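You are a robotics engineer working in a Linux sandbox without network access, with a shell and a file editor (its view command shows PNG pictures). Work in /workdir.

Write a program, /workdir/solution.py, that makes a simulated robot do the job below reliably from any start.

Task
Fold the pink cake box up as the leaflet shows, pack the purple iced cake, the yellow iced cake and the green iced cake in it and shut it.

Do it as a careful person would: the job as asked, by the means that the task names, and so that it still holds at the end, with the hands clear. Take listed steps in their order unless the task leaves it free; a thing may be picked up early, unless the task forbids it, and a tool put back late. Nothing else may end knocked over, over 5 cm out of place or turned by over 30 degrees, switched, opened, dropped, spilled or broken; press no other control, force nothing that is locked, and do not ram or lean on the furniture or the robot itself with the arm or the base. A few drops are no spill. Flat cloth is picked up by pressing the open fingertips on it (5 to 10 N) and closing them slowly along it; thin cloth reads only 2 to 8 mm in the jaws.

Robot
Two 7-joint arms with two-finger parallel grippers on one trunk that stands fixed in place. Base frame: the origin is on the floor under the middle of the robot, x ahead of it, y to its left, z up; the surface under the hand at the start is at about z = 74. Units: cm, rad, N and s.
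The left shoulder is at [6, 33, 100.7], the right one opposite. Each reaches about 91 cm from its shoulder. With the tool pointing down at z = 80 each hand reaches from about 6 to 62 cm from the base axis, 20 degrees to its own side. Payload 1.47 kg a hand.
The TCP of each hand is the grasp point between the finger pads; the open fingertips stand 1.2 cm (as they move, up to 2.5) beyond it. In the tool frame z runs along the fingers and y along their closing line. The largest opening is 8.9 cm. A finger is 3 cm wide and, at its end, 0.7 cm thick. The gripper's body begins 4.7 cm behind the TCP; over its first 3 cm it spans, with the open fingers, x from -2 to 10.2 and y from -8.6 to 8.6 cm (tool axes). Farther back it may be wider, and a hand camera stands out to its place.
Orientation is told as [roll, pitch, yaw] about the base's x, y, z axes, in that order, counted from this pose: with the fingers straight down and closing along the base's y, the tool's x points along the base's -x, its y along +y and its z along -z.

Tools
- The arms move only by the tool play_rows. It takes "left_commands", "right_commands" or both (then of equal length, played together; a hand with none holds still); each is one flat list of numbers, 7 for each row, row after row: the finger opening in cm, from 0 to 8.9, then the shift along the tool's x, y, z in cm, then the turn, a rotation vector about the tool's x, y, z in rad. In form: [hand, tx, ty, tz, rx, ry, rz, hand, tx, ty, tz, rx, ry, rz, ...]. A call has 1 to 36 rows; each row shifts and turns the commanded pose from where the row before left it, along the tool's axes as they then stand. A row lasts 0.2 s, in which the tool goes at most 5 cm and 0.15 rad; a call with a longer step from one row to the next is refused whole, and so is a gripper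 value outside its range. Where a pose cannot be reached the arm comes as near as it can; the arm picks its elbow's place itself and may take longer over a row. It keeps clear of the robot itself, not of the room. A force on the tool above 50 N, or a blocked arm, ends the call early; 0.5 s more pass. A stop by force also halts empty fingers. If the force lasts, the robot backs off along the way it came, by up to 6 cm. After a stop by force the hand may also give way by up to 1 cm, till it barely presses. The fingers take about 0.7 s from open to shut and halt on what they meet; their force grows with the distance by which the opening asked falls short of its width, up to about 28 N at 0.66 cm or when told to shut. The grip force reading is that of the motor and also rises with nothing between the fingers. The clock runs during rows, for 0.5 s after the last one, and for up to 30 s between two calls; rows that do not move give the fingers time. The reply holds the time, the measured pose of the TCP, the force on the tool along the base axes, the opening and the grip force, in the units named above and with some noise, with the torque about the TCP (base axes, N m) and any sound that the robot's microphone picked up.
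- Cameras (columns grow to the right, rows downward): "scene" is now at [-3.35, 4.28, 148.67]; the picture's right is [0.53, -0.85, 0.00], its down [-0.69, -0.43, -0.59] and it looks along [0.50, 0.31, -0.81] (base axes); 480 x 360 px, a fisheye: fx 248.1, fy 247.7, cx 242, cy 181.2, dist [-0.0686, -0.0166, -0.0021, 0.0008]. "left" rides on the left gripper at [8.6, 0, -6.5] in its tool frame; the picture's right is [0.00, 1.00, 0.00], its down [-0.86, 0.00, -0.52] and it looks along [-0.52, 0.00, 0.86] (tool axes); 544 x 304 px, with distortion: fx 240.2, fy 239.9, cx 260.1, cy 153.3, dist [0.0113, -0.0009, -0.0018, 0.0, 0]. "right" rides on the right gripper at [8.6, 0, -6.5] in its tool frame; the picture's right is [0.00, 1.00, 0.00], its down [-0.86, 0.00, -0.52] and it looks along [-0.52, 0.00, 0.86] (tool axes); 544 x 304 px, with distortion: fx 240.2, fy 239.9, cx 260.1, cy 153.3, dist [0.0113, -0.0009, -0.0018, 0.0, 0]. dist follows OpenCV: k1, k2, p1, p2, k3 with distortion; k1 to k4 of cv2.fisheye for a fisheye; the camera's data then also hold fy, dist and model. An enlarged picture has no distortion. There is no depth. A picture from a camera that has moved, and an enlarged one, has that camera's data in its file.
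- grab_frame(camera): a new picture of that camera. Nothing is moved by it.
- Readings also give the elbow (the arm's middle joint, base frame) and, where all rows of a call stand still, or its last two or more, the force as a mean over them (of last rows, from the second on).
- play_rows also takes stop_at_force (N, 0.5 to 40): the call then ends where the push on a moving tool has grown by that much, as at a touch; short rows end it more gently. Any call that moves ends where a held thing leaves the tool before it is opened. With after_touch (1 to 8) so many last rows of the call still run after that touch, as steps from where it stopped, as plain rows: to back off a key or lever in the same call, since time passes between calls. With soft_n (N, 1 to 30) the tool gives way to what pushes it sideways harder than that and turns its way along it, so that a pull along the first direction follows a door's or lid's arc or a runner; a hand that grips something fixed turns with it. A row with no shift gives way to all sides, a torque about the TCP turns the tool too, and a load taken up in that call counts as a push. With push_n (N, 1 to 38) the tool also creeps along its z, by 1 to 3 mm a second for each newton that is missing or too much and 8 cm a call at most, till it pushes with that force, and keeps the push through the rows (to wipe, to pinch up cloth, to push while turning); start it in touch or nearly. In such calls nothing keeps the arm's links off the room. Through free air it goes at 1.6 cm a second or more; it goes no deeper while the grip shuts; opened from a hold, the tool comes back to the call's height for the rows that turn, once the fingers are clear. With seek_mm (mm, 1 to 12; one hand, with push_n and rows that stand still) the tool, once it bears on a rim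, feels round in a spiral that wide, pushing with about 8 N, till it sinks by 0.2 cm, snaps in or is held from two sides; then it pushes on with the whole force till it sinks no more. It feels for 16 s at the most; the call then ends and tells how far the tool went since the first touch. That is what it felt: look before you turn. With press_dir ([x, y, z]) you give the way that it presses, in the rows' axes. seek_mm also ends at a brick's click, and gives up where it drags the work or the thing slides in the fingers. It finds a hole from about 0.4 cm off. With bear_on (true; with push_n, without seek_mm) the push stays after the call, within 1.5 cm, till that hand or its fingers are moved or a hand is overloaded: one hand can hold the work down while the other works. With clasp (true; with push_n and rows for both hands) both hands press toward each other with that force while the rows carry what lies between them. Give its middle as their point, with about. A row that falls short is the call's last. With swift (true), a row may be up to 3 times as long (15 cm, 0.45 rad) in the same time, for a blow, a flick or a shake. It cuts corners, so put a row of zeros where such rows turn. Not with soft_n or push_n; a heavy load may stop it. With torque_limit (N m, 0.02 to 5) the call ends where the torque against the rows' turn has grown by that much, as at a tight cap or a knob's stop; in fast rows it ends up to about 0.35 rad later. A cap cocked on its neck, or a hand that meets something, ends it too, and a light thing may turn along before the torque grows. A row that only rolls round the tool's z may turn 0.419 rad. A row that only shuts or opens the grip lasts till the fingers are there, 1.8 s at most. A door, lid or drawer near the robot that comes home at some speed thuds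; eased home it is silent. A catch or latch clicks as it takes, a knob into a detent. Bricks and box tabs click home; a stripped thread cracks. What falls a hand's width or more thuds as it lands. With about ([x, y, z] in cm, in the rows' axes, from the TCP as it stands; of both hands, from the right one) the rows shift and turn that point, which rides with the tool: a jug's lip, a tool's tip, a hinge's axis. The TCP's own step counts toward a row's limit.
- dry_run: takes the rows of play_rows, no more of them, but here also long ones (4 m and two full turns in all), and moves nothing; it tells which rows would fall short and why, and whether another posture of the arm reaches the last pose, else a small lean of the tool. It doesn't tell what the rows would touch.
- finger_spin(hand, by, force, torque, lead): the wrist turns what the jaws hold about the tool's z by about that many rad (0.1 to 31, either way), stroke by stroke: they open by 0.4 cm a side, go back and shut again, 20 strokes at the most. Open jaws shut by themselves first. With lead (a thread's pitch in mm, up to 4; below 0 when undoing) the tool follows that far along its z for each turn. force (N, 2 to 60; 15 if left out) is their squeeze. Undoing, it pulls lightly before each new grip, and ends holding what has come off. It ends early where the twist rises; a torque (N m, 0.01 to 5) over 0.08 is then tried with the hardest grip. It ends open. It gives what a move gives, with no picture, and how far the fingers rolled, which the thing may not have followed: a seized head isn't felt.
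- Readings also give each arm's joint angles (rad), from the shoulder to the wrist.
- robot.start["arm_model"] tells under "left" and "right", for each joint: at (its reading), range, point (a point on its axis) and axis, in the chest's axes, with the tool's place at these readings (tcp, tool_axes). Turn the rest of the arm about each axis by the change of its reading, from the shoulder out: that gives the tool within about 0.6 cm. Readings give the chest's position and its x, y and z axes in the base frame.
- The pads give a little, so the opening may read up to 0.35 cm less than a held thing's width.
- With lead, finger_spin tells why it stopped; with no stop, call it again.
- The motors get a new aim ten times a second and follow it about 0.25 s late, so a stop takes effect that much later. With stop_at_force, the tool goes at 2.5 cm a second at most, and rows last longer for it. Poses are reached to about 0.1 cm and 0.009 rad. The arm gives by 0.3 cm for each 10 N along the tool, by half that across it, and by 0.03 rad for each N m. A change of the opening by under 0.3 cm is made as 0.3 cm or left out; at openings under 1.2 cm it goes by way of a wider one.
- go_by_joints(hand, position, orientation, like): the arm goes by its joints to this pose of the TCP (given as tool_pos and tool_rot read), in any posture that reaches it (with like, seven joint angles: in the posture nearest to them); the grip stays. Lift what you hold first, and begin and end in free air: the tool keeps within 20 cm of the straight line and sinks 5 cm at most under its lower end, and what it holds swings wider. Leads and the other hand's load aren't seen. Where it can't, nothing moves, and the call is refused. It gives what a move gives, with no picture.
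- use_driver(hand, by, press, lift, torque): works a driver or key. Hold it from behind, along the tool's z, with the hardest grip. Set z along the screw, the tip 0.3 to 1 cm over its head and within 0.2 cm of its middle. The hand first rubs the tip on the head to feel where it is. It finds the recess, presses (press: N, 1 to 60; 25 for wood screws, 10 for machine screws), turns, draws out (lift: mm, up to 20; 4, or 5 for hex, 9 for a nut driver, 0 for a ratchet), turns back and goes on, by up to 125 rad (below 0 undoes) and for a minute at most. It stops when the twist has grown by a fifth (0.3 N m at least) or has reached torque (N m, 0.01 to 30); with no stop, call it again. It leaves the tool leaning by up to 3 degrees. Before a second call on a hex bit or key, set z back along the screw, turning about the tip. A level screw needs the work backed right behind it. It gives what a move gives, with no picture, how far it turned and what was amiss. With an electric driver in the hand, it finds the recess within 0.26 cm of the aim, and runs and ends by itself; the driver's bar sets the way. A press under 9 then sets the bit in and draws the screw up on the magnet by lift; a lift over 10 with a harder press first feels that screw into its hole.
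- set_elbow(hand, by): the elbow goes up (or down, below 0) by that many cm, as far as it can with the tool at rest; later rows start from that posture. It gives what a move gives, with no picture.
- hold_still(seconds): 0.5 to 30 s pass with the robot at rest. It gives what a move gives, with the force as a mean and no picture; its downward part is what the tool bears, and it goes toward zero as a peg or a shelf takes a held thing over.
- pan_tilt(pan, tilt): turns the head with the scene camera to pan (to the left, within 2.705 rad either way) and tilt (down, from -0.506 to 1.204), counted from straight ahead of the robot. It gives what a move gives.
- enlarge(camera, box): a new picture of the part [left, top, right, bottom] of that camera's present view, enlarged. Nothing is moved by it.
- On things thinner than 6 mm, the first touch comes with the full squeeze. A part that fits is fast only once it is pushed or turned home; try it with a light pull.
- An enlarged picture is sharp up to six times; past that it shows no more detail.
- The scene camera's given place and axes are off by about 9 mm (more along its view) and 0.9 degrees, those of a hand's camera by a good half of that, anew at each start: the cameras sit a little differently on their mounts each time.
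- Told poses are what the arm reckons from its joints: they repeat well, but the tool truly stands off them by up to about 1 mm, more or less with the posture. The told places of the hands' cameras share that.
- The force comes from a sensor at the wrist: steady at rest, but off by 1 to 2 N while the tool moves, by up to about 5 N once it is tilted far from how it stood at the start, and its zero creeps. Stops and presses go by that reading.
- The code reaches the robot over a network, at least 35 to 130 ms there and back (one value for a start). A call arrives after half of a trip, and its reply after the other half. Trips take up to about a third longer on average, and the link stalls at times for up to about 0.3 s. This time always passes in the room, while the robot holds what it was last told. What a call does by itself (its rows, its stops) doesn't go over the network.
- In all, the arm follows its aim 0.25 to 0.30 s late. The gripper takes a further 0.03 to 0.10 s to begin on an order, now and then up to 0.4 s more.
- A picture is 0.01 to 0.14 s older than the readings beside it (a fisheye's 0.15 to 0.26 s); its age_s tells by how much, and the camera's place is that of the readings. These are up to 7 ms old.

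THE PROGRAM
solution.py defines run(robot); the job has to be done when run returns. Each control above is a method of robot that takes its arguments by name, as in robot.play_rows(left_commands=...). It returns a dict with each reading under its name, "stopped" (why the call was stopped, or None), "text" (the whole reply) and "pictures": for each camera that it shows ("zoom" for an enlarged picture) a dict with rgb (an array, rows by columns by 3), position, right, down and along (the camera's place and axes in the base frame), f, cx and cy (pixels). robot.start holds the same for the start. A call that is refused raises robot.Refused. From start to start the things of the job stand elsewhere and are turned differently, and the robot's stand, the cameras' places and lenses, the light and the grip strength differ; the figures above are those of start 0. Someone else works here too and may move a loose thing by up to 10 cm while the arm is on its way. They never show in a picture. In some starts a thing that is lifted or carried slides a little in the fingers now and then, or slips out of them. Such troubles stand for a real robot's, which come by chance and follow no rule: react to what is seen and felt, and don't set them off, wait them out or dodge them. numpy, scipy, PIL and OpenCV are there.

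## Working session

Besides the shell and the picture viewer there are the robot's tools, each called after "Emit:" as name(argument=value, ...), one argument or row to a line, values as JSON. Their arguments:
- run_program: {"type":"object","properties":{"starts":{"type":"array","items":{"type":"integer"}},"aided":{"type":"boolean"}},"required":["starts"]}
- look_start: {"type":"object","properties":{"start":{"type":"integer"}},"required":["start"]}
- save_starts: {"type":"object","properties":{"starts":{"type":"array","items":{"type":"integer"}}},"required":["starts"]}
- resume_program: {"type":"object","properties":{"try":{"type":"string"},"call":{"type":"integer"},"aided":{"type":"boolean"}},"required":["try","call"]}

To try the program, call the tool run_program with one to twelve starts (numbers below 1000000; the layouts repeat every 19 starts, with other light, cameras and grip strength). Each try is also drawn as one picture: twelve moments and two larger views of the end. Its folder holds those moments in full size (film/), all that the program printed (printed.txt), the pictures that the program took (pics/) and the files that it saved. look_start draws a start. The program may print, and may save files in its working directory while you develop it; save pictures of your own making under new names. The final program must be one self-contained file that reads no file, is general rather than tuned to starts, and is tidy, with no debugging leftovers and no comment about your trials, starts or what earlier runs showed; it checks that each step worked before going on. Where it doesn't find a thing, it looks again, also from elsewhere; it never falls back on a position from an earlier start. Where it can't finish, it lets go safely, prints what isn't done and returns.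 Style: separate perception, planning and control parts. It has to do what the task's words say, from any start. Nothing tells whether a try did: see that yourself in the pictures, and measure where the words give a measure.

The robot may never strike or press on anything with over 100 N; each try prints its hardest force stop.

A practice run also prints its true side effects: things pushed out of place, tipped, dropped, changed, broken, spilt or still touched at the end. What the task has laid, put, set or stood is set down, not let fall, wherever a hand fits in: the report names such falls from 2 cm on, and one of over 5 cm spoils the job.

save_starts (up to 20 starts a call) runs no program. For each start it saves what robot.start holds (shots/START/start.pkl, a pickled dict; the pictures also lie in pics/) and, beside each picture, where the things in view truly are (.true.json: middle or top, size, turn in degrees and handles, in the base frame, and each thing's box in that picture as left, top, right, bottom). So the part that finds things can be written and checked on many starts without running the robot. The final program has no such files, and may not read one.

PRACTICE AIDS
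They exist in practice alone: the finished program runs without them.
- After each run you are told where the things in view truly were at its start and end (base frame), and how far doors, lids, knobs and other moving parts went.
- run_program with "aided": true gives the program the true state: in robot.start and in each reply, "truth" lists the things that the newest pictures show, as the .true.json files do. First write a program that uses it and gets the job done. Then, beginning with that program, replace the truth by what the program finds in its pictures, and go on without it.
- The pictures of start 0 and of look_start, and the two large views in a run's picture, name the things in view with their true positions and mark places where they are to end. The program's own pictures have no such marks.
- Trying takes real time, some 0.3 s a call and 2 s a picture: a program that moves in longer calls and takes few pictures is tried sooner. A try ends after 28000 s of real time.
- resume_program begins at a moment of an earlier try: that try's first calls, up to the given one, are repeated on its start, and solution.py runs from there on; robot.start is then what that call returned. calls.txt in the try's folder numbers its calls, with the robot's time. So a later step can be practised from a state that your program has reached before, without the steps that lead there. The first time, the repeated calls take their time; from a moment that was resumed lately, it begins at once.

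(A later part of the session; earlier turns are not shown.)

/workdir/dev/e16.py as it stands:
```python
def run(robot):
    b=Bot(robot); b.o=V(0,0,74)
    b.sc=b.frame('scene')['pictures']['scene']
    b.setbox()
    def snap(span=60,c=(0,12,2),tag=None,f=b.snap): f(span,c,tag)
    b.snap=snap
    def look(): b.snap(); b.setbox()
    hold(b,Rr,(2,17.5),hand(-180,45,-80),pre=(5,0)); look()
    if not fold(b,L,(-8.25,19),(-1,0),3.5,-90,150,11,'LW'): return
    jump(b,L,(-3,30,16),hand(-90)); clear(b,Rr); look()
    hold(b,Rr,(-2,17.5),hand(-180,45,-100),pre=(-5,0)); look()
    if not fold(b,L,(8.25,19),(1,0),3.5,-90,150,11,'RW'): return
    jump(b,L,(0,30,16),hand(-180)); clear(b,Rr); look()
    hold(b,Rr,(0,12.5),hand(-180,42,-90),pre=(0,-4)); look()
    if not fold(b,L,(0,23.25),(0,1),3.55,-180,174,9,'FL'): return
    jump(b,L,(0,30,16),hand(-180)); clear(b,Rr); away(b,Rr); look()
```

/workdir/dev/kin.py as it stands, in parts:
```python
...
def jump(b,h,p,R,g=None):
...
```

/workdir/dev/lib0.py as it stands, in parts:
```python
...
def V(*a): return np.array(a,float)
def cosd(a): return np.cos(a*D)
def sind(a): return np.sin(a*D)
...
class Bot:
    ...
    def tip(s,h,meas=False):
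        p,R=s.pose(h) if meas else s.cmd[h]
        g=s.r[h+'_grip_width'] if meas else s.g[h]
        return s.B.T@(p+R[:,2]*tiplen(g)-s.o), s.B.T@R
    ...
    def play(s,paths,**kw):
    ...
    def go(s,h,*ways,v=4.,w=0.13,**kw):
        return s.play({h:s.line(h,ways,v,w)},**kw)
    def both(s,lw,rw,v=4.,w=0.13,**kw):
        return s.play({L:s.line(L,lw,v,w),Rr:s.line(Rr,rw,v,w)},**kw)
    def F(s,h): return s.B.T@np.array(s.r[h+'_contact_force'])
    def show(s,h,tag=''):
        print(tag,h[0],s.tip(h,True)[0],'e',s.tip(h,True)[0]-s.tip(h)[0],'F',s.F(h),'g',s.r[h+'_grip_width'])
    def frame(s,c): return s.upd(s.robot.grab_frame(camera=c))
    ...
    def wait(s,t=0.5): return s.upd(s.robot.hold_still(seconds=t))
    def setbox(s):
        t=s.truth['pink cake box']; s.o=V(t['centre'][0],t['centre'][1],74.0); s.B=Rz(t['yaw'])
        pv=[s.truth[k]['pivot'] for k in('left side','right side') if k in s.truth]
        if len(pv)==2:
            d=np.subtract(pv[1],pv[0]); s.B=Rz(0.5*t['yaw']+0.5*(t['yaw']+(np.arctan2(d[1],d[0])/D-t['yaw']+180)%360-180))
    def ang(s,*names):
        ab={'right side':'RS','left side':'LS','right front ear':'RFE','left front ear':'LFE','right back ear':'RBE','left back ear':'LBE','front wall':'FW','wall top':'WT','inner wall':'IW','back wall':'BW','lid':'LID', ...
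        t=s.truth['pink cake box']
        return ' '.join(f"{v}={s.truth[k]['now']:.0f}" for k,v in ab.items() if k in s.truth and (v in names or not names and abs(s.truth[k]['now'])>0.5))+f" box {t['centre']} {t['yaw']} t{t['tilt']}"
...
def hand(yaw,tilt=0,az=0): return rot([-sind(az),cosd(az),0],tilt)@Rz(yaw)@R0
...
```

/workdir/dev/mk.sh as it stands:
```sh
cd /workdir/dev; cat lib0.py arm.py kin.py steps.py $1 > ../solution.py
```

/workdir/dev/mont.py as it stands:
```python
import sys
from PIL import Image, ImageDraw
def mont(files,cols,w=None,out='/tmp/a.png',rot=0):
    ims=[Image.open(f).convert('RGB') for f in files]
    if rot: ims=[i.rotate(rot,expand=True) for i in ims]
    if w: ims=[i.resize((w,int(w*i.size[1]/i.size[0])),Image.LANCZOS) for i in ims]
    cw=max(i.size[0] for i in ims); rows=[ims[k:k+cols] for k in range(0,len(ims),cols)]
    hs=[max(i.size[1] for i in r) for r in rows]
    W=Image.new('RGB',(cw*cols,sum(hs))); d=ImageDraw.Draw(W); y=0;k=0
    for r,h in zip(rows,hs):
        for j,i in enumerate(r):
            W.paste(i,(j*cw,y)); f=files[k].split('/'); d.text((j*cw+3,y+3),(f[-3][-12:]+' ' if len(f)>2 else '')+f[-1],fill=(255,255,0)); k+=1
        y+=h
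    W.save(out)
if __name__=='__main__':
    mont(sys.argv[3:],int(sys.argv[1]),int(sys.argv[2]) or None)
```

Emit:
resume_program(
  try="043_start18",
  call=294,
  aided=true,
)

```text
start 18: the program ran to its end; ended at 564 s after 26 calls; force stops 0; side effects: cake box front is still touched; cake box inner is still touched; picture: runs/044_start18/film.png
truly, at the start (base frame, cm): pink cake box middle [47.5, 12.4, 74.1], turned -70.0 degrees; purple iced cake middle [45.3, 31.1, 75.2], turned -51.0 degrees; pink cake box inside top [47.7, 12.4, 74.3], turned -70.0 degrees; yellow iced cake middle [38.7, 41.2, 75.2], turned -82.0 degrees; green iced cake middle [50.7, -7.1, 75.2], turned -174.0 degrees; pink cake box left back ear middle [52.0, 25.5, 74.1], turned to 0.0 degrees (shut 90.0, open 0.0); pink cake box left side middle [43.8, 22.5, 74.1], turned to 0.0 degrees (shut 90.0, open 0.0); pink cake box left lid wing middle [60.5, 27.6, 74.1], turned to 0.0 degrees (shut 90.0, open 0.0); pink cake box right front ear middle [42.8, -0.9, 74.1], turned to -0.0 degrees (shut 90.0, open 0.0); pink cake box left front ear middle [35.3, 19.4, 74.1], turned to -0.0 degrees (shut 90.0, open 0.0); pink cake box right side middle [51.3, 2.2, 74.1], turned to 0.0 degrees (shut 90.0, open 0.0); pink cake box front wall middle [39.2, 9.3, 74.1], turned to -0.0 degrees (shut 90.0, open 0.0); pink cake box wall top middle [36.9, 8.5, 74.1], turned to -0.0 degrees (shut 90.0, open 0.0); pink cake box inner wall middle [34.6, 7.6, 74.1], turned to 0.0 degrees (shut 90.0, open 0.0); pink cake box right back ear middle [59.5, 5.3, 74.1], turned to 0.0 degrees (shut 90.0, open 0.0); pink cake box back wall middle [55.8, 15.4, 74.1], turned to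 -0.0 degrees (shut 90.0, open 0.0)
truly, at the end (base frame, cm): pink cake box middle [48.1, 3.7, 74.2], turned 0.0 degrees; purple iced cake middle [47.9, 41.0, 75.2], turned -51.0 degrees; pink cake box inside top [48.1, 3.9, 74.3], turned 0.0 degrees; yellow iced cake middle [38.7, 41.2, 75.2], turned -82.0 degrees; green iced cake middle [30.9, -28.0, 75.2], turned -174.0 degrees; pink cake box wall top middle [48.1, -2.6, 78.5], turned to 81.2 degrees (shut 90.0, open 0.0); pink cake box inner wall middle [48.1, -2.3, 76.5], turned to 99.3 degrees (shut 90.0, open 0.0); pink cake box front wall middle [48.1, -2.9, 76.3], turned to 89.6 degrees (shut 90.0, open 0.0); pink cake box right front ear middle [54.0, -2.6, 76.3], turned to 89.6 degrees (shut 90.0, open 0.0); pink cake box left front ear middle [42.1, -2.6, 76.3], turned to 89.6 degrees (shut 90.0, open 0.0); pink cake box lid flap middle [48.0, 27.0, 77.1], turned to 84.7 degrees (shut 90.0, open 0.0); pink cake box right side middle [56.7, 3.7, 76.3], turned to 90.0 degrees (shut 90.0, open 0.0); pink cake box left side middle [39.4, 3.7, 76.3], turned to 89.9 degrees (shut 90.0, open 0.0); pink cake box lid middle [48.1, 20.8, 74.9], turned to -0.7 degrees (shut 90.0, open 0.0); pink cake box right back ear middle [54.3, 10.2, 76.3], turned to 86.1 degrees (shut 90.0, open 0.0); pink cake box left back ear middle [41.8, 10.2, 76.3], turned to 85.6 degrees (shut 90.0, open 0.0)
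truly, parts that move: pink cake box left back ear turns from 90 (shut) to 0 (open) degrees: 0 at the start, 0 to 85.8 on the way, 85.6 at the end; pink cake box left side turns from 90 (shut) to 0 (open) degrees: 0 at the start, 0 to 90 on the way, 89.9 at the end; pink cake box left lid wing turns from 90 (shut) to 0 (open) degrees: 0 at the start, 0 to 149.7 on the way, 88.7 at the end; pink cake box right front ear turns from 90 (shut) to 0 (open) degrees: -0 at the start, -0 to 89.6 on the way, 89.6 at the end; pink cake box left front ear turns from 90 (shut) to 0 (open) degrees: -0 at the start, -0 to 89.8 on the way, 89.6 at the end; pink cake box right side turns from 90 (shut) to 0 (open) degrees: 0 at the start, 0 to 90.1 on the way, 90 at the end; pink cake box front wall turns from 90 (shut) to 0 (open) degrees: -0 at the start, -0 to 90.4 on the way, 89.6 at the end; pink cake box wall top turns from 90 (shut) to 0 (open) degrees: -0 at the start, -0 to 81.3 on the way, 81.2 at the end
start [ 0.6  0.7 -0.4] [ 0.2  0.1 -0.4] BW=-0 LID=0 LW=89 RW=91 FL=103 box [48.1, 3.7, 74.2] 0.0 t0
 r [ 0.01 -6.32  1.99] e [ 0.01  0.01 -0.01] F [ 0.   0.4 -0.2] g 0.96
 l [-0.03 23.18  1.63] e [-0.03  0.18  0.03] F [ 0.9  2.8 -0.1] g 0.29
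pinched [ 0.9  2.8 -0.1] [ 0.1 -2.3  0.3] RS=90 RBE=86 LBE=86 BW=-0 LID=-0 LW=89 RW=91 FL=90 box [48.1, 3.6, 74.2] 0.0 t0
lifted [ 0.9  3.3 -0.2] [ 0.  -2.  -0.1] RS=90 RBE=86 LBE=86 BW=-0 LID=13 LW=89 RW=91 FL=63 box [48.1, 3.7, 74.3] 0.0 t1
rest [ 0.7  0.2 -0.5] [ 0.1  0.5 -0.2] RS=90 RBE=86 LBE=86 BW=-0 LID=-1 LW=89 RW=91 FL=85 box [48.1, 3.7, 74.2] 0.0 t0
  stopped: stopped in row 8 (left hand): the arm was blocked; the commanded pose is now the measured one
  stopped: stopped in row 3 (left hand): the arm was blocked; the commanded pose is now the measured one
60 [-0.1  0.8  0.8] [ 0.   0.4 -0.1] RS=90 RBE=86 LBE=86 BW=5 LID=-1 LW=89 RW=91 FL=85 box [48.1, 3.7, 74.2] 0.0 t0
90 [-0.5  0.9  0.8] [ 0.1  0.6 -0.2] RS=90 RBE=86 LBE=86 BW=5 LID=-1 LW=89 RW=91 FL=85 box [48.1, 3.7, 74.2] 0.0 t0
100 [-1.   0.5  0.6] [ 0.2  0.5 -0.3] RS=90 RBE=86 LBE=86 BW=5 LID=-1 LW=89 RW=91 FL=85 box [48.1, 3.7, 74.2] 0.0 t0
  stopped: stopped in row 26 (left hand): the arm was blocked (hand on something outside); the commanded pose is now the measured one
rest [ 0.  -1.2  1. ] [0.3 0.4 0.1] RS=90 RBE=86 LBE=86 BW=5 LID=-1 LW=89 RW=91 FL=85 box [48.1, 3.7, 74.2] 0.0 t0
```

```bash
cd /workdir; cat runs/044_start18/calls.txt | tail -28; python3 dev/mont.py 3 420 $(ls runs/044_start18/pics/*zoom.png | tail -9)
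```

```text
293 519.2 s play_rows
294 521.0 s go_by_joints
295 521.1 s grab_frame
296 521.2 s enlarge
297 521.2 s enlarge
298 522.2 s play_rows
299 523.6 s go_by_joints
300 524.8 s play_rows
301 526.8 s play_rows
302 528.7 s go_by_joints
303 529.9 s play_rows
304 531.5 s play_rows
305 531.5 s enlarge
306 535.1 s play_rows
307 535.1 s enlarge
308 537.9 s play_rows
309 539.9 s play_rows
310 539.9 s enlarge
311 542.1 s play_rows
312 543.1 s play_rows
313 543.2 s enlarge
314 548.0 s play_rows
315 548.0 s enlarge
316 549.0 s play_rows
317 549.0 s enlarge
318 557.6 s hold_still
319 563.5 s play_rows
320 563.6 s enlarge
```

View /tmp/a.png

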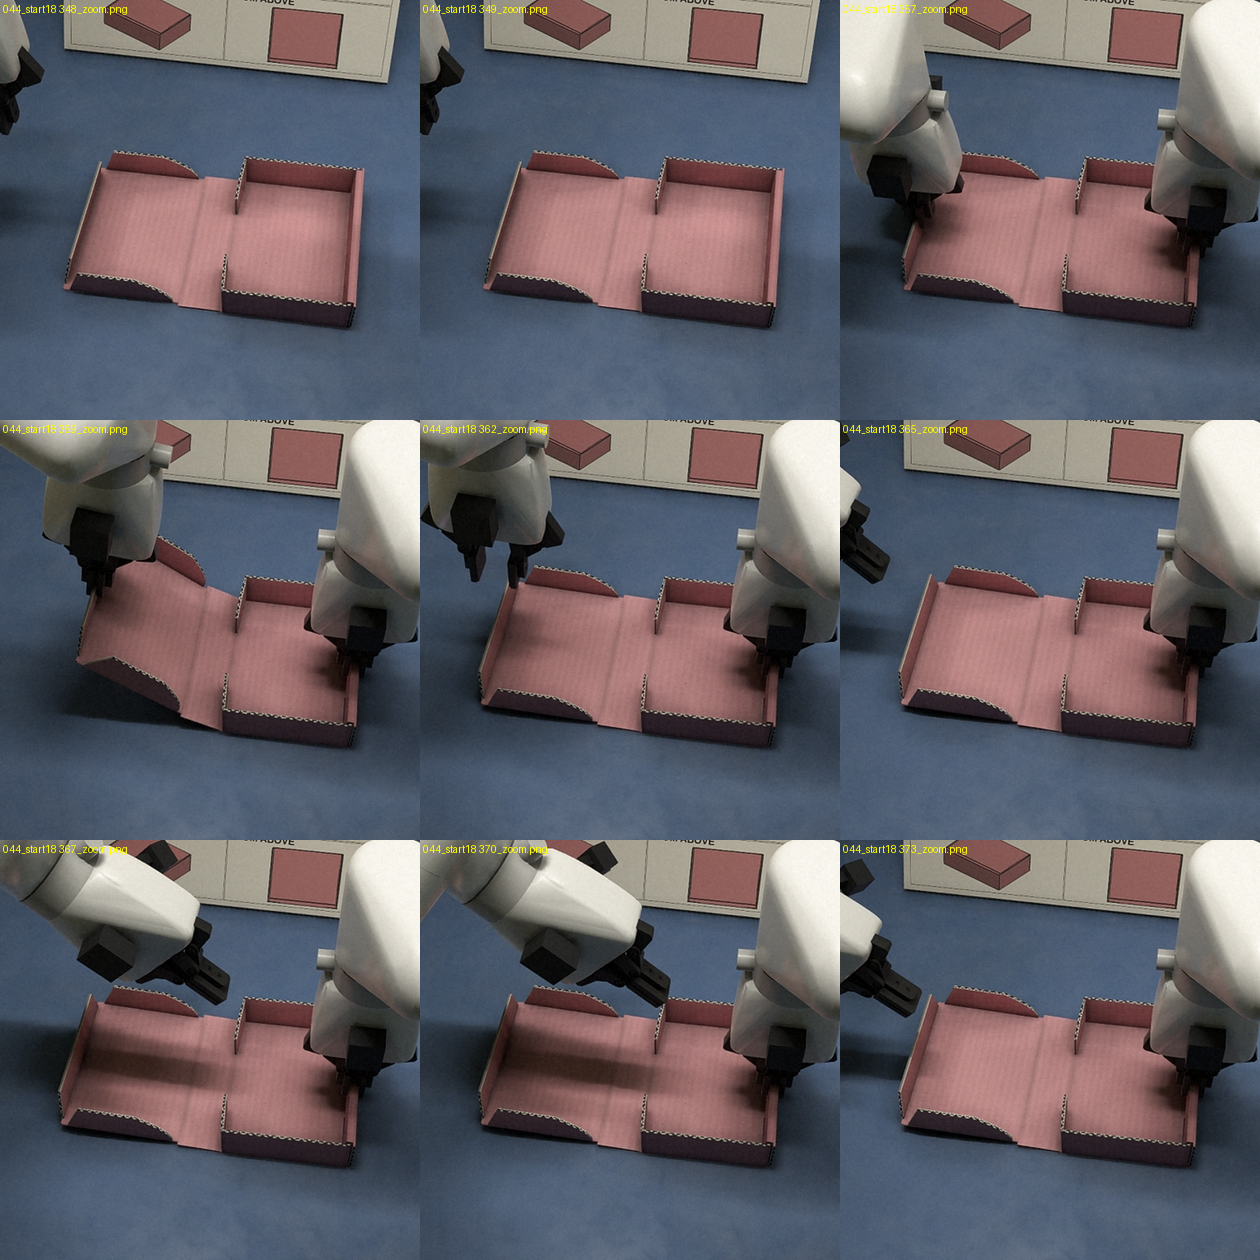

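```bash
cd /workdir; cat > dev/e17.py <<'E'
def lidpt(bw,lid,d,off=0.135):
    u=lambda a:V(cosd(a),sind(a)); a=bw+lid
    return V(6.65,0.135)+4.3*u(bw)+d*u(a)+off*V(sind(a),-cosd(a))
def pusher(bw,lid,d=10.4):
    a=bw+lid; lean=np.interp(a,(15,60),(28,45)); n=V(sind(a),-cosd(a)); ax=V(sind(lean),cosd(lean)); t=V(-cosd(lean),sind(lean))
    if a+lean>=90: p=lidpt(bw,lid,d)+n*0.65*abs(n@t)+(0 if a+lean>180 else 0); p=lidpt(bw,lid,d)-t*0.65*np.sign(-n@t)
    else: p=lidpt(bw,lid,12.435)-t*0.9-ax*(12.435-d)
    return (V(0,*p),hand(-180,lean,90),0)
def run(robot):
    b=Bot(robot); b.o=V(0,0,74)
    b.sc=b.frame('scene')['pictures']['scene']
    b.setbox()
    def snap(span=60,c=(0,8,4),tag=None,f=b.snap): f(span,c,tag)
    b.snap=snap
    def rep(t): b.snap(); b.frame(Rr); print(t,b.F(L),b.F(Rr),b.ang('BW','LID','FL','LW','RW','RBE','LBE'))
    b.snap(); b.setbox(); rep('start')
    jump(b,Rr,(0,-6.33,12),hand(-180),3); b.go(Rr,(V(0,-6.33,2),)); b.go(Rr,(None,None,0.9),(None,None,0),(None,),(None,)); b.show(Rr)
    jump(b,L,(0,22.7,10),hand(-180),3); b.go(L,(V(0,22.9,1.6),)); b.go(L,(V(0,23.25,1.6),None,0),(None,),(None,),(None,)); b.show(L)
    ways=[]
    for a in range(0,49,6):
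        p=lidpt(a*0.8,a*0.27,12.3,0); ln=a*0.42
        ways.append((V(0,p[0]-1.47*sind(ln),p[1]+1.47*cosd(ln)),hand(-180,ln,-90)))
    b.go(L,*ways,v=1.5); rep('lifted')
    b.go(L,*ways[::-1][:7],v=1.5); b.go(L,(None,None,3),(None,),(b.tip(L)[0]+V(0,0,5),)); rep('rest')
    b.go(L,(V(0,25.5,11),hand(-180,15,90),0),(V(0,25.5,2.5),hand(-180,20,90)),(V(0,24,0.9),hand(-180,28,90)))
    b.go(L,*[pusher(a,a/8) for a in range(10,61,5)],v=1.2); rep(60)
    b.go(L,*[pusher(a,a/8) for a in range(60,91,5)],v=1.2); rep(90)
    b.go(L,*[pusher(90,a) for a in (15,20)],v=1.2); rep(110)
    b.wait(8)
    b.go(L,*[pusher(a,a/8) for a in range(90,44,-5)],(V(0,21,13),hand(-180,30,90)),v=1.2); rep('rest')
    b.go(Rr,(None,None,3),(None,),(V(0,-6.33,10),)); rep('free')
E
sh dev/mk.sh e17.py
```

```text
(no output)
```

Emit:
resume_program(
  try="043_start18",
  call=294,
  aided=true,
)

```text
start 18: the program ran to its end; ended at 570 s after 35 calls; force stops 0; side effects: none; picture: runs/045_start18/film.png
truly, at the start (base frame, cm): pink cake box middle [47.5, 12.4, 74.1], turned -70.0 degrees; purple iced cake middle [45.3, 31.1, 75.2], turned -51.0 degrees; pink cake box inside top [47.7, 12.4, 74.3], turned -70.0 degrees; yellow iced cake middle [38.7, 41.2, 75.2], turned -82.0 degrees; green iced cake middle [50.7, -7.1, 75.2], turned -174.0 degrees; pink cake box left back ear middle [52.0, 25.5, 74.1], turned to 0.0 degrees (shut 90.0, open 0.0); pink cake box left side middle [43.8, 22.5, 74.1], turned to 0.0 degrees (shut 90.0, open 0.0); pink cake box left lid wing middle [60.5, 27.6, 74.1], turned to 0.0 degrees (shut 90.0, open 0.0); pink cake box right front ear middle [42.8, -0.9, 74.1], turned to -0.0 degrees (shut 90.0, open 0.0); pink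 cake box left front ear middle [35.3, 19.4, 74.1], turned to -0.0 degrees (shut 90.0, open 0.0); pink cake box right side middle [51.3, 2.2, 74.1], turned to 0.0 degrees (shut 90.0, open 0.0); pink cake box front wall middle [39.2, 9.3, 74.1], turned to -0.0 degrees (shut 90.0, open 0.0); pink cake box wall top middle [36.9, 8.5, 74.1], turned to -0.0 degrees (shut 90.0, open 0.0); pink cake box inner wall middle [34.6, 7.6, 74.1], turned to 0.0 degrees (shut 90.0, open 0.0); pink cake box right back ear middle [59.5, 5.3, 74.1], turned to 0.0 degrees (shut 90.0, open 0.0); pink cake box back wall middle [55.8, 15.4, 74.1], turned to -0.0 degrees (shut 90.0, open 0.0)
truly, at the end (base frame, cm): pink cake box middle [48.1, 3.7, 74.1], turned 0.0 degrees; purple iced cake middle [47.9, 41.0, 75.2], turned -51.0 degrees; pink cake box inside top [48.1, 3.9, 74.3], turned 0.0 degrees; yellow iced cake middle [38.7, 41.2, 75.2], turned -82.0 degrees; green iced cake middle [30.9, -28.0, 75.2], turned -174.0 degrees; pink cake box lid flap middle [48.0, 19.7, 88.1], turned to 84.1 degrees (shut 90.0, open 0.0); pink cake box wall top middle [48.1, -2.6, 78.5], turned to 81.4 degrees (shut 90.0, open 0.0); pink cake box inner wall middle [48.1, -2.3, 76.4], turned to 97.5 degrees (shut 90.0, open 0.0); pink cake box front wall middle [48.1, -3.0, 76.3], turned to 89.4 degrees (shut 90.0, open 0.0); pink cake box lid middle [48.0, 17.2, 82.1], turned to 6.1 degrees (shut 90.0, open 0.0); pink cake box left front ear middle [42.1, -2.6, 76.3], turned to 89.5 degrees (shut 90.0, open 0.0); pink cake box right front ear middle [54.0, -2.6, 76.3], turned to 89.5 degrees (shut 90.0, open 0.0); pink cake box right lid wing middle [56.2, 16.1, 83.3], turned to 91.2 degrees (shut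 90.0, open 0.0); pink cake box left lid wing middle [39.8, 16.1, 83.3], turned to 88.7 degrees (shut 90.0, open 0.0); pink cake box left side middle [39.4, 3.7, 76.3], turned to 89.9 degrees (shut 90.0, open 0.0); pink cake box right side middle [56.7, 3.7, 76.3], turned to 90.0 degrees (shut 90.0, open 0.0)
truly, parts that move: pink cake box left back ear turns from 90 (shut) to 0 (open) degrees: 0 at the start, 0 to 85.7 on the way, 85.7 at the end; pink cake box left side turns from 90 (shut) to 0 (open) degrees: 0 at the start, 0 to 89.9 on the way, 89.9 at the end; pink cake box left lid wing turns from 90 (shut) to 0 (open) degrees: 0 at the start, 0 to 88.7 on the way, 88.7 at the end; pink cake box right front ear turns from 90 (shut) to 0 (open) degrees: -0 at the start, -0 to 90 on the way, 89.5 at the end; pink cake box left front ear turns from 90 (shut) to 0 (open) degrees: -0 at the start, -0 to 90 on the way, 89.5 at the end; pink cake box right side turns from 90 (shut) to 0 (open) degrees: 0 at the start, 0 to 90 on the way, 90 at the end; pink cake box front wall turns from 90 (shut) to 0 (open) degrees: -0 at the start, -0 to 90.5 on the way, 89.4 at the end; pink cake box wall top turns from 90 (shut) to 0 (open) degrees: -0 at the start, -0 to 81.4 on the way, 81.4 at the end
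start [ 0.6  0.7 -0.4] [ 0.2  0.1 -0.4] LBE=86 BW=-0 LID=0 LW=89 RW=91 FL=103 box [48.1, 3.7, 74.2] 0.0 t0
 r [-0.01 -6.27  2.02] e [-0.01  0.06  0.02] F [-1.5 -0.7  5.7] g 0.96
 l [ 0.07 23.26  1.66] e [0.07 0.01 0.06] F [ 0.7  0.6 -0.7] g 0.29
lifted [ 1.   3.  -0.5] [ 0.3 -1.6  2.3] RBE=86 LBE=86 BW=-0 LID=13 LW=89 RW=91 FL=60 box [48.1, 3.7, 74.2] 0.0 t0
rest [ 0.6  0.2 -1.2] [0.2 0.6 0.9] RBE=86 LBE=86 BW=-0 LID=-0 LW=89 RW=91 FL=84 box [48.1, 3.7, 74.2] 0.0 t0
60 [-0.4  2.1  0.4] [ 0.  -0.3  1.7] RBE=87 LBE=86 BW=-0 LID=10 LW=89 RW=91 FL=84 box [48.1, 3.8, 74.3] 0.0 t1
90 [0.5 1.6 1.1] [ 0.  -0.4  1.6] RBE=87 LBE=86 BW=90 LID=10 LW=89 RW=91 FL=84 box [48.1, 3.7, 74.3] 0.0 t1
110 [-0.1  2.1  1.4] [-0.1 -0.7  1.6] RBE=87 LBE=86 BW=91 LID=18 LW=89 RW=91 FL=84 box [48.1, 3.7, 74.3] 0.0 t1
rest [-0.4  0.9  0.5] [0.5 0.6 2.4] RBE=86 LBE=86 BW=91 LID=6 LW=89 RW=91 FL=84 box [48.1, 3.7, 74.2] 0.0 t0
free [-0.1  0.4  0.8] [ 0.3  0.6 -0.3] RBE=86 LBE=86 BW=91 LID=6 LW=89 RW=91 FL=84 box [48.1, 3.7, 74.1] 0.0 t0
```

```bash
cd /workdir; tail -2 runs/045_start18/calls.txt; sed -n '1,/^def run/p' dev/e17.py | sed '$d' >> dev/steps.py; cat > dev/e18.py <<'E'
def run(robot):
    b=Bot(robot); b.o=V(0,0,74)
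    b.sc=b.frame('scene')['pictures']['scene']
    b.setbox()
    def snap(span=45,c=(0,2,5),tag=None,f=b.snap): f(span,c,tag)
    b.snap=snap
    def rep(t): b.snap(); b.frame(Rr); print(t,b.F(L),b.F(Rr),b.ang('BW','LID','FL','LW','RW','RBE','LBE'),b.truth['lid']['centre'])
    b.snap(); b.setbox()
    R=hand(-180,40,-90); p=V(0,-6.33+0.5,4.57+0.42)
    b.go(Rr,(p+V(0,0,5),R,0),(p+V(0,0,0.8),),(None,),(None,)); b.go(Rr,(p-V(0,0,0.5),),v=0.2,stop_at_force=3); b.show(Rr)
    b.play({Rr:[b.cmd[Rr]+(0,)]*4},push_n=12,bear_on=True,press_dir=list(b.cmd[Rr][1].T@V(0,0,-1))); b.show(Rr)
    b.go(L,pusher(40,5),*[pusher(a,a/8) for a in range(45,91,5)],v=1.5); rep(90)
    b.go(L,*[pusher(90,a) for a in range(15,51,5)],v=1.5); rep(50)
    for a0,a1 in((50,65),(65,73),(73,80)):
        b.go(L,*[pusher(90,a) for a in np.linspace(a0,a1,4)],v=0.6); rep(a1)
        if np.linalg.norm(b.F(L))>12: return
    b.go(Rr,(b.tip(Rr)[0]+V(0,-0.3,0.8),),(b.tip(Rr)[0]+V(0,-8,6),),v=1.5); rep('off')
    for a0,a1 in((80,85),(85,88),(88,90),(90,91.5)):
        b.go(L,*[pusher(90,a) for a in np.linspace(a0,a1,3)],v=0.4); rep(a1)
        if np.linalg.norm(b.F(L))>12: break
    b.wait(3); b.go(L,(b.tip(L)[0]+V(0,0,8),),v=1); rep('rest')
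E
sh dev/mk.sh e18.py
```

```text
328 570.1 s enlarge
329 570.2 s grab_frame
```

Emit:
resume_program(
  try="045_start18",
  call=328,
  aided=true,
)

```text
start 18: the program ran to its end; ended at 587 s after 17 calls; force stops 0; side effects: cake box front is still touched; cake box roll is still touched; cake box lid is still touched; cake box flap is still touched; picture: runs/046_start18/film.png
truly, at the start (base frame, cm): pink cake box middle [47.5, 12.4, 74.1], turned -70.0 degrees; purple iced cake middle [45.3, 31.1, 75.2], turned -51.0 degrees; pink cake box inside top [47.7, 12.4, 74.3], turned -70.0 degrees; yellow iced cake middle [38.7, 41.2, 75.2], turned -82.0 degrees; green iced cake middle [50.7, -7.1, 75.2], turned -174.0 degrees; pink cake box left back ear middle [52.0, 25.5, 74.1], turned to 0.0 degrees (shut 90.0, open 0.0); pink cake box left side middle [43.8, 22.5, 74.1], turned to 0.0 degrees (shut 90.0, open 0.0); pink cake box left lid wing middle [60.5, 27.6, 74.1], turned to 0.0 degrees (shut 90.0, open 0.0); pink cake box right front ear middle [42.8, -0.9, 74.1], turned to -0.0 degrees (shut 90.0, open 0.0); pink cake box left front ear middle [35.3, 19.4, 74.1], turned to -0.0 degrees (shut 90.0, open 0.0); pink cake box right side middle [51.3, 2.2, 74.1], turned to 0.0 degrees (shut 90.0, open 0.0); pink cake box front wall middle [39.2, 9.3, 74.1], turned to -0.0 degrees (shut 90.0, open 0.0); pink cake box wall top middle [36.9, 8.5, 74.1], turned to -0.0 degrees (shut 90.0, open 0.0); pink cake box inner wall middle [34.6, 7.6, 74.1], turned to 0.0 degrees (shut 90.0, open 0.0); pink cake box right back ear middle [59.5, 5.3, 74.1], turned to 0.0 degrees (shut 90.0, open 0.0); pink cake box back wall middle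 [55.8, 15.4, 74.1], turned to -0.0 degrees (shut 90.0, open 0.0)
truly, at the end (base frame, cm): pink cake box middle [48.4, 3.5, 74.1], turned 0.0 degrees; purple iced cake middle [47.9, 41.0, 75.2], turned -51.0 degrees; pink cake box inside top [48.4, 3.7, 74.3], turned 0.0 degrees; yellow iced cake middle [38.7, 41.2, 75.2], turned -82.0 degrees; green iced cake middle [30.9, -28.0, 75.2], turned -174.0 degrees; pink cake box wall top middle [48.4, -2.9, 78.5], turned to 88.0 degrees (shut 90.0, open 0.0); pink cake box lid flap middle [48.4, -1.7, 82.5], turned to 71.9 degrees (shut 90.0, open 0.0); pink cake box front wall middle [48.4, -3.2, 76.3], turned to 89.1 degrees (shut 90.0, open 0.0); pink cake box inner wall middle [48.4, -2.5, 76.4], turned to 91.0 degrees (shut 90.0, open 0.0); pink cake box lid middle [48.4, 5.1, 81.1], turned to 70.8 degrees (shut 90.0, open 0.0); pink cake box left front ear middle [42.5, -2.8, 76.3], turned to 89.5 degrees (shut 90.0, open 0.0); pink cake box right front ear middle [54.4, -2.8, 76.3], turned to 89.5 degrees (shut 90.0, open 0.0); pink cake box left lid wing middle [40.2, 4.1, 79.8], turned to 88.6 degrees (shut 90.0, open 0.0); pink cake box right lid wing middle [56.6, 4.1, 79.8], turned to 91.2 degrees (shut 90.0, open 0.0); pink cake box back wall middle [48.4, 10.4, 76.3], turned to 83.6 degrees (shut 90.0, open 0.0); pink cake box left side middle [39.8, 3.5, 76.3], turned to 89.9 degrees (shut 90.0, open 0.0)
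truly, parts that move: pink cake box left back ear turns from 90 (shut) to 0 (open) degrees: 0 at the start, 0 to 86.2 on the way, 86.2 at the end; pink cake box left side turns from 90 (shut) to 0 (open) degrees: 0 at the start, 0 to 89.9 on the way, 89.9 at the end; pink cake box left lid wing turns from 90 (shut) to 0 (open) degrees: 0 at the start, 0 to 88.7 on the way, 88.6 at the end; pink cake box right front ear turns from 90 (shut) to 0 (open) degrees: -0 at the start, -0 to 90 on the way, 89.5 at the end; pink cake box left front ear turns from 90 (shut) to 0 (open) degrees: -0 at the start, -0 to 90 on the way, 89.5 at the end; pink cake box right side turns from 90 (shut) to 0 (open) degrees: 0 at the start, 0 to 90 on the way, 90 at the end; pink cake box front wall turns from 90 (shut) to 0 (open) degrees: -0 at the start, -0 to 90.6 on the way, 89.1 at the end; pink cake box wall top turns from 90 (shut) to 0 (open) degrees: -0 at the start, -0 to 88 on the way, 88 at the end
 r [-0.01 -5.87  4.93] e [0. 0. 0.] F [ 0.4 -0.6  0.1] g 0.0
 r [ 0.02 -5.75  4.78] e [0. 0. 0.] F [-3.1 -1.6 12.4] g 0.0
90 [-0.3  1.6  1.2] [-2.9 -1.4 12.5] RBE=86 LBE=86 BW=90 LID=11 LW=89 RW=91 FL=84 box [48.1, 3.7, 74.2] 0.0 t0 [48.1, 9.3, 84.5]
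50 [0.1 1.7 1.6] [-3.1 -2.  12.7] RBE=86 LBE=86 BW=90 LID=49 LW=89 RW=91 FL=84 box [48.1, 3.7, 74.2] 0.0 t1 [48.1, 5.6, 82.6]
65 [-2.6  4.7  6.8] [-3.5 -3.2 12.6] RBE=86 LBE=86 BW=91 LID=62 LW=89 RW=91 FL=83 box [48.1, 3.7, 74.1] 0.0 t0 [48.1, 4.9, 81.3]
73 [-9.4 16.6 25.6] [ 0.1 -6.6 12.2] RBE=86 LBE=86 BW=84 LID=71 LW=89 RW=91 FL=72 box [48.4, 3.5, 74.1] 0.0 t0 [48.4, 5.1, 81.1]
```

```bash
cd /workdir; python3 dev/mont.py 3 420 $(ls runs/046_start18/pics/*zoom.png | tail -4) $(ls runs/046_start18/pics/*right.png | tail -2)
```

```text
(no output)
```

View /tmp/a.png

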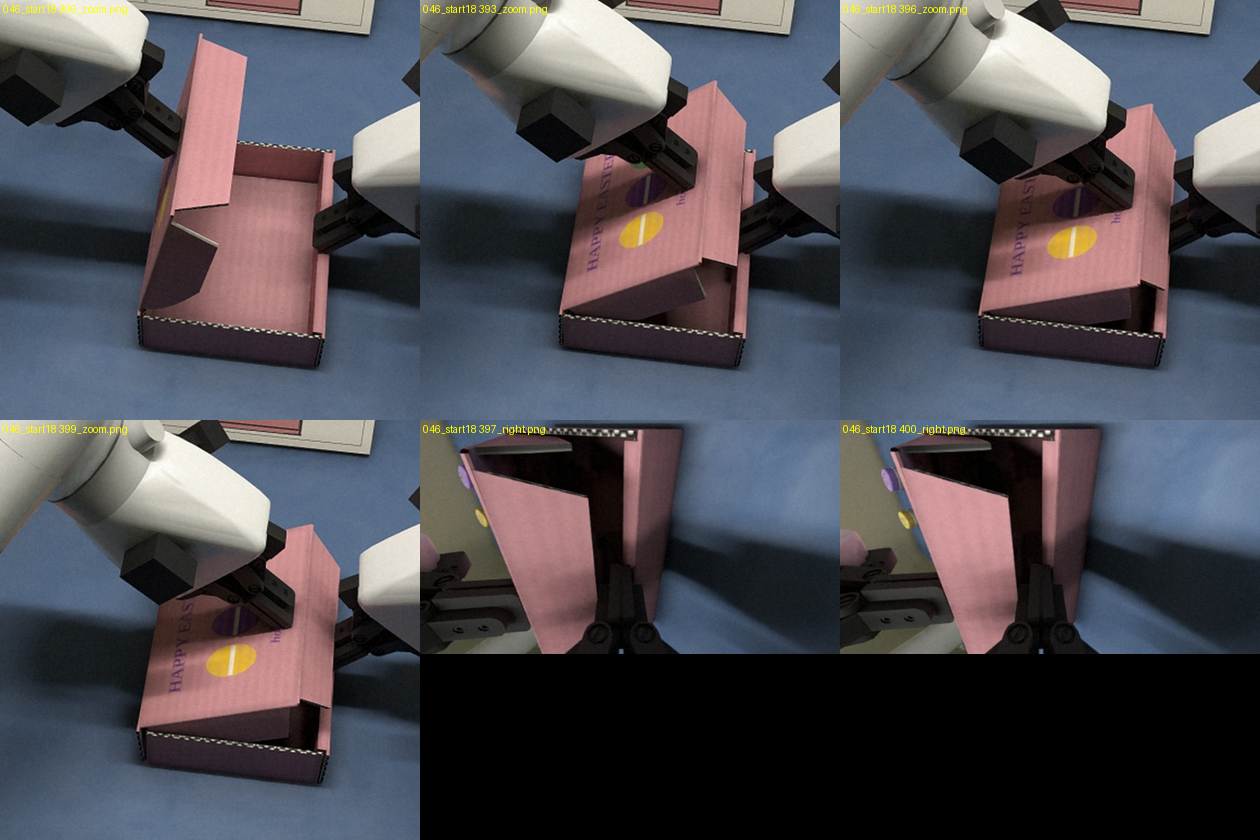

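```bash
cd /workdir; cat > dev/e18.py <<'E'
def guide(lid,r,fl,gap=0,lean=55):
    a=90+lid+fl; p=lidpt(90,lid,12.3,0)+r*V(cosd(a),sind(a))+(0.135+gap)*V(sind(a),-cosd(a))
    return (V(0,*(p-0.65*V(cosd(lean),sind(lean)))),hand(-180,lean,-90),0)
def run(robot):
    b=Bot(robot); b.o=V(0,0,74)
    b.sc=b.frame('scene')['pictures']['scene']
    b.setbox()
    def snap(span=45,c=(0,2,5),tag=None,f=b.snap): f(span,c,tag)
    b.snap=snap
    def rep(t): b.snap(); b.frame(Rr); print(t,b.F(L),b.F(Rr),b.ang('BW','LID','FL','LW','RW','RBE','LBE'),b.truth['lid']['centre'])
    b.snap(); b.setbox()
    R=hand(-180,40,-90); p=V(0,-6.33+0.5,4.57+0.42)
    b.go(Rr,(p+V(0,0,5),R,0),(p+V(0,0,0.8),),(None,),(None,)); b.go(Rr,(p-V(0,0,0.9),),v=0.2,stop_at_force=3); b.show(Rr)
    b.play({Rr:[b.cmd[Rr]+(0,)]*4},push_n=10,bear_on=True,press_dir=list(b.cmd[Rr][1].T@V(0,0,-1))); b.show(Rr)
    b.go(L,pusher(40,5),*[pusher(a,a/8) for a in range(45,91,5)],*[pusher(90,a) for a in range(15,51,5)],v=1.5); rep(50)
    q=b.tip(Rr)[0]; b.go(Rr,(q+V(0,0,0.8),),(q+V(0,-3,1.5),),guide(62,2.4,80,1),v=1); rep('off')
    b.go(L,*[pusher(90,a) for a in (55,62)],v=1); 
    b.go(Rr,guide(62,2.4,85),guide(62,2.4,112),v=0.6); rep('in')
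    S=[(62+14*t,2.4-t,112+4*t) for t in np.linspace(0,1,8)]
    b.both([pusher(90,s[0]) for s in S],[guide(*s) for s in S]); rep(76)
    b.go(Rr,(b.tip(Rr)[0]+V(0,-3,1),),(b.tip(Rr)[0]+V(0,-6,6),),v=1.5); rep('off')
    for a0,a1 in((76,85),(85,88),(88,90),(90,91.5)):
        b.go(L,*[pusher(90,a) for a in np.linspace(a0,a1,3)],v=0.4); rep(a1)
        if np.linalg.norm(b.F(L))>12: break
    b.wait(3); b.go(L,(b.tip(L)[0]+V(0,0,8),),v=1); rep('rest')
E
sh dev/mk.sh e18.py
```

```text
(no output)
```

Emit:
resume_program(
  try="045_start18",
  call=328,
  aided=true,
)

```text
start 18: the program ran to its end; ended at 605 s after 37 calls; force stops 0; side effects: cake box lid is still touched; picture: runs/047_start18/film.png
truly, at the start (base frame, cm): pink cake box middle [47.5, 12.4, 74.1], turned -70.0 degrees; purple iced cake middle [45.3, 31.1, 75.2], turned -51.0 degrees; pink cake box inside top [47.7, 12.4, 74.3], turned -70.0 degrees; yellow iced cake middle [38.7, 41.2, 75.2], turned -82.0 degrees; green iced cake middle [50.7, -7.1, 75.2], turned -174.0 degrees; pink cake box left back ear middle [52.0, 25.5, 74.1], turned to 0.0 degrees (shut 90.0, open 0.0); pink cake box left side middle [43.8, 22.5, 74.1], turned to 0.0 degrees (shut 90.0, open 0.0); pink cake box left lid wing middle [60.5, 27.6, 74.1], turned to 0.0 degrees (shut 90.0, open 0.0); pink cake box right front ear middle [42.8, -0.9, 74.1], turned to -0.0 degrees (shut 90.0, open 0.0); pink cake box left front ear middle [35.3, 19.4, 74.1], turned to -0.0 degrees (shut 90.0, open 0.0); pink cake box right side middle [51.3, 2.2, 74.1], turned to 0.0 degrees (shut 90.0, open 0.0); pink cake box front wall middle [39.2, 9.3, 74.1], turned to -0.0 degrees (shut 90.0, open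 0.0); pink cake box wall top middle [36.9, 8.5, 74.1], turned to -0.0 degrees (shut 90.0, open 0.0); pink cake box inner wall middle [34.6, 7.6, 74.1], turned to 0.0 degrees (shut 90.0, open 0.0); pink cake box right back ear middle [59.5, 5.3, 74.1], turned to 0.0 degrees (shut 90.0, open 0.0); pink cake box back wall middle [55.8, 15.4, 74.1], turned to -0.0 degrees (shut 90.0, open 0.0)
truly, at the end (base frame, cm): pink cake box middle [48.2, -3.2, 74.1], turned 0.0 degrees; purple iced cake middle [47.9, 41.0, 75.2], turned -51.0 degrees; pink cake box inside top [48.2, -3.0, 74.3], turned 0.0 degrees; yellow iced cake middle [38.7, 41.2, 75.2], turned -82.0 degrees; green iced cake middle [30.9, -28.0, 75.2], turned -174.0 degrees; pink cake box lid flap middle [48.2, -2.8, 86.9], turned to 103.0 degrees (shut 90.0, open 0.0); pink cake box lid middle [48.2, 1.9, 83.1], turned to 60.7 degrees (shut 90.0, open 0.0); pink cake box wall top middle [48.2, -9.6, 78.5], turned to 81.7 degrees (shut 90.0, open 0.0); pink cake box inner wall middle [48.2, -9.2, 76.4], turned to 97.2 degrees (shut 90.0, open 0.0); pink cake box front wall middle [48.2, -9.9, 76.3], turned to 89.4 degrees (shut 90.0, open 0.0); pink cake box left lid wing middle [39.9, 0.4, 82.4], turned to 88.6 degrees (shut 90.0, open 0.0); pink cake box right lid wing middle [56.3, 0.4, 82.4], turned to 91.2 degrees (shut 90.0, open 0.0); pink cake box left front ear middle [42.2, -9.5, 76.3], turned to 89.5 degrees (shut 90.0, open 0.0); pink cake box right front ear middle [54.1, -9.5, 76.3], turned to 89.5 degrees (shut 90.0, open 0.0); pink cake box back wall middle [48.2, 4.4, 76.1], turned to 63.8 degrees (shut 90.0, open 0.0); pink cake box left back ear middle [42.0, 3.2, 76.3], turned to 87.7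 degrees (shut 90.0, open 0.0)
truly, parts that move: pink cake box left back ear turns from 90 (shut) to 0 (open) degrees: 0 at the start, 0 to 90 on the way, 87.7 at the end; pink cake box left side turns from 90 (shut) to 0 (open) degrees: 0 at the start, 0 to 89.9 on the way, 89.9 at the end; pink cake box left lid wing turns from 90 (shut) to 0 (open) degrees: 0 at the start, 0 to 88.7 on the way, 88.6 at the end; pink cake box right front ear turns from 90 (shut) to 0 (open) degrees: -0 at the start, -0 to 89.9 on the way, 89.5 at the end; pink cake box left front ear turns from 90 (shut) to 0 (open) degrees: -0 at the start, -0 to 89.9 on the way, 89.5 at the end; pink cake box right side turns from 90 (shut) to 0 (open) degrees: 0 at the start, 0 to 90 on the way, 90 at the end; pink cake box front wall turns from 90 (shut) to 0 (open) degrees: -0 at the start, -0 to 90.4 on the way, 89.4 at the end; pink cake box wall top turns from 90 (shut) to 0 (open) degrees: -0 at the start, -0 to 81.7 on the way, 81.7 at the end
 r [ 0.02 -5.86  4.93] e [0. 0. 0.] F [ 0.3 -0.5 -0.3] g 0.0
 r [ 0.04 -5.79  4.81] e [0. 0. 0.] F [-2.4 -1.  10.6] g 0.0
50 [-0.2  1.8  1.4] [-2.  -1.9 10.2] LID=49 LW=89 RW=91 FL=84 box [48.1, 3.7, 74.3] 0.0 t1 [48.1, 5.5, 82.7]
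off [-0.6  1.   1.7] [ 0.1 -1.1 -0.9] BW=91 LID=42 LW=89 RW=91 FL=84 box [48.1, 1.8, 74.1] 0.0 t0 [48.1, 4.3, 83.0]
in [-1.6  3.4  9. ] [ 2.3 -2.6 -6.5] LBE=90 BW=91 LID=51 LW=89 RW=91 FL=127 box [48.2, 1.5, 74.1] 0.0 t0 [48.2, 3.2, 82.2]
76 [-0.4  1.4  5.5] [ 0.3 -2.2 -3.2] LBE=90 BW=91 LID=70 LW=89 RW=91 FL=151 box [48.2, 1.4, 74.1] -1.0 t0 [48.2, 2.2, 80.5]
  SHORT right 0.52 0.011 [0.017, 0.199, 0.159, 2.32, 1.272, 0.958, -0.796] head pan, tilt: [0.148, 0.949]
off [-0.5  0.7  2.1] [ 0.1 -1.2 -1.1] LBE=90 BW=91 LID=71 LW=89 RW=91 FL=103 box [48.2, 1.4, 74.1] -1.0 t0 [48.2, 2.2, 80.4]
85 [0.2 0.  2. ] [ 0.3 -1.3 -0.9] LBE=90 BW=90 LID=82 LW=89 RW=91 FL=103 box [48.2, 1.4, 74.1] -1.0 t0 [48.2, 1.9, 79.3]
88 [-0.7  0.3  2.3] [ 0.  -1.3 -1. ] LBE=90 BW=91 LID=86 LW=89 RW=91 FL=103 box [48.2, 1.4, 74.1] -1.0 t0 [48.2, 1.8, 78.8]
90 [-0.5  0.4  1.9] [ 0.2 -1.2 -1.1] LBE=90 BW=90 LID=88 LW=89 RW=91 FL=103 box [48.2, 1.4, 74.1] -1.0 t0 [48.2, 1.8, 78.6]
91.5 [-0.2  0.7  2.4] [ 0.2 -1.2 -1. ] LBE=90 BW=90 LID=91 LW=89 RW=91 FL=103 box [48.2, 1.4, 74.1] -1.0 t0 [48.2, 1.8, 78.3]
rest [-0.6  0.8  0.9] [ 0.1 -1.2 -1.3] LBE=88 BW=64 LID=61 LW=89 RW=91 FL=103 box [48.2, -3.2, 74.1] 0.0 t0 [48.2, 1.9, 83.1]
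```

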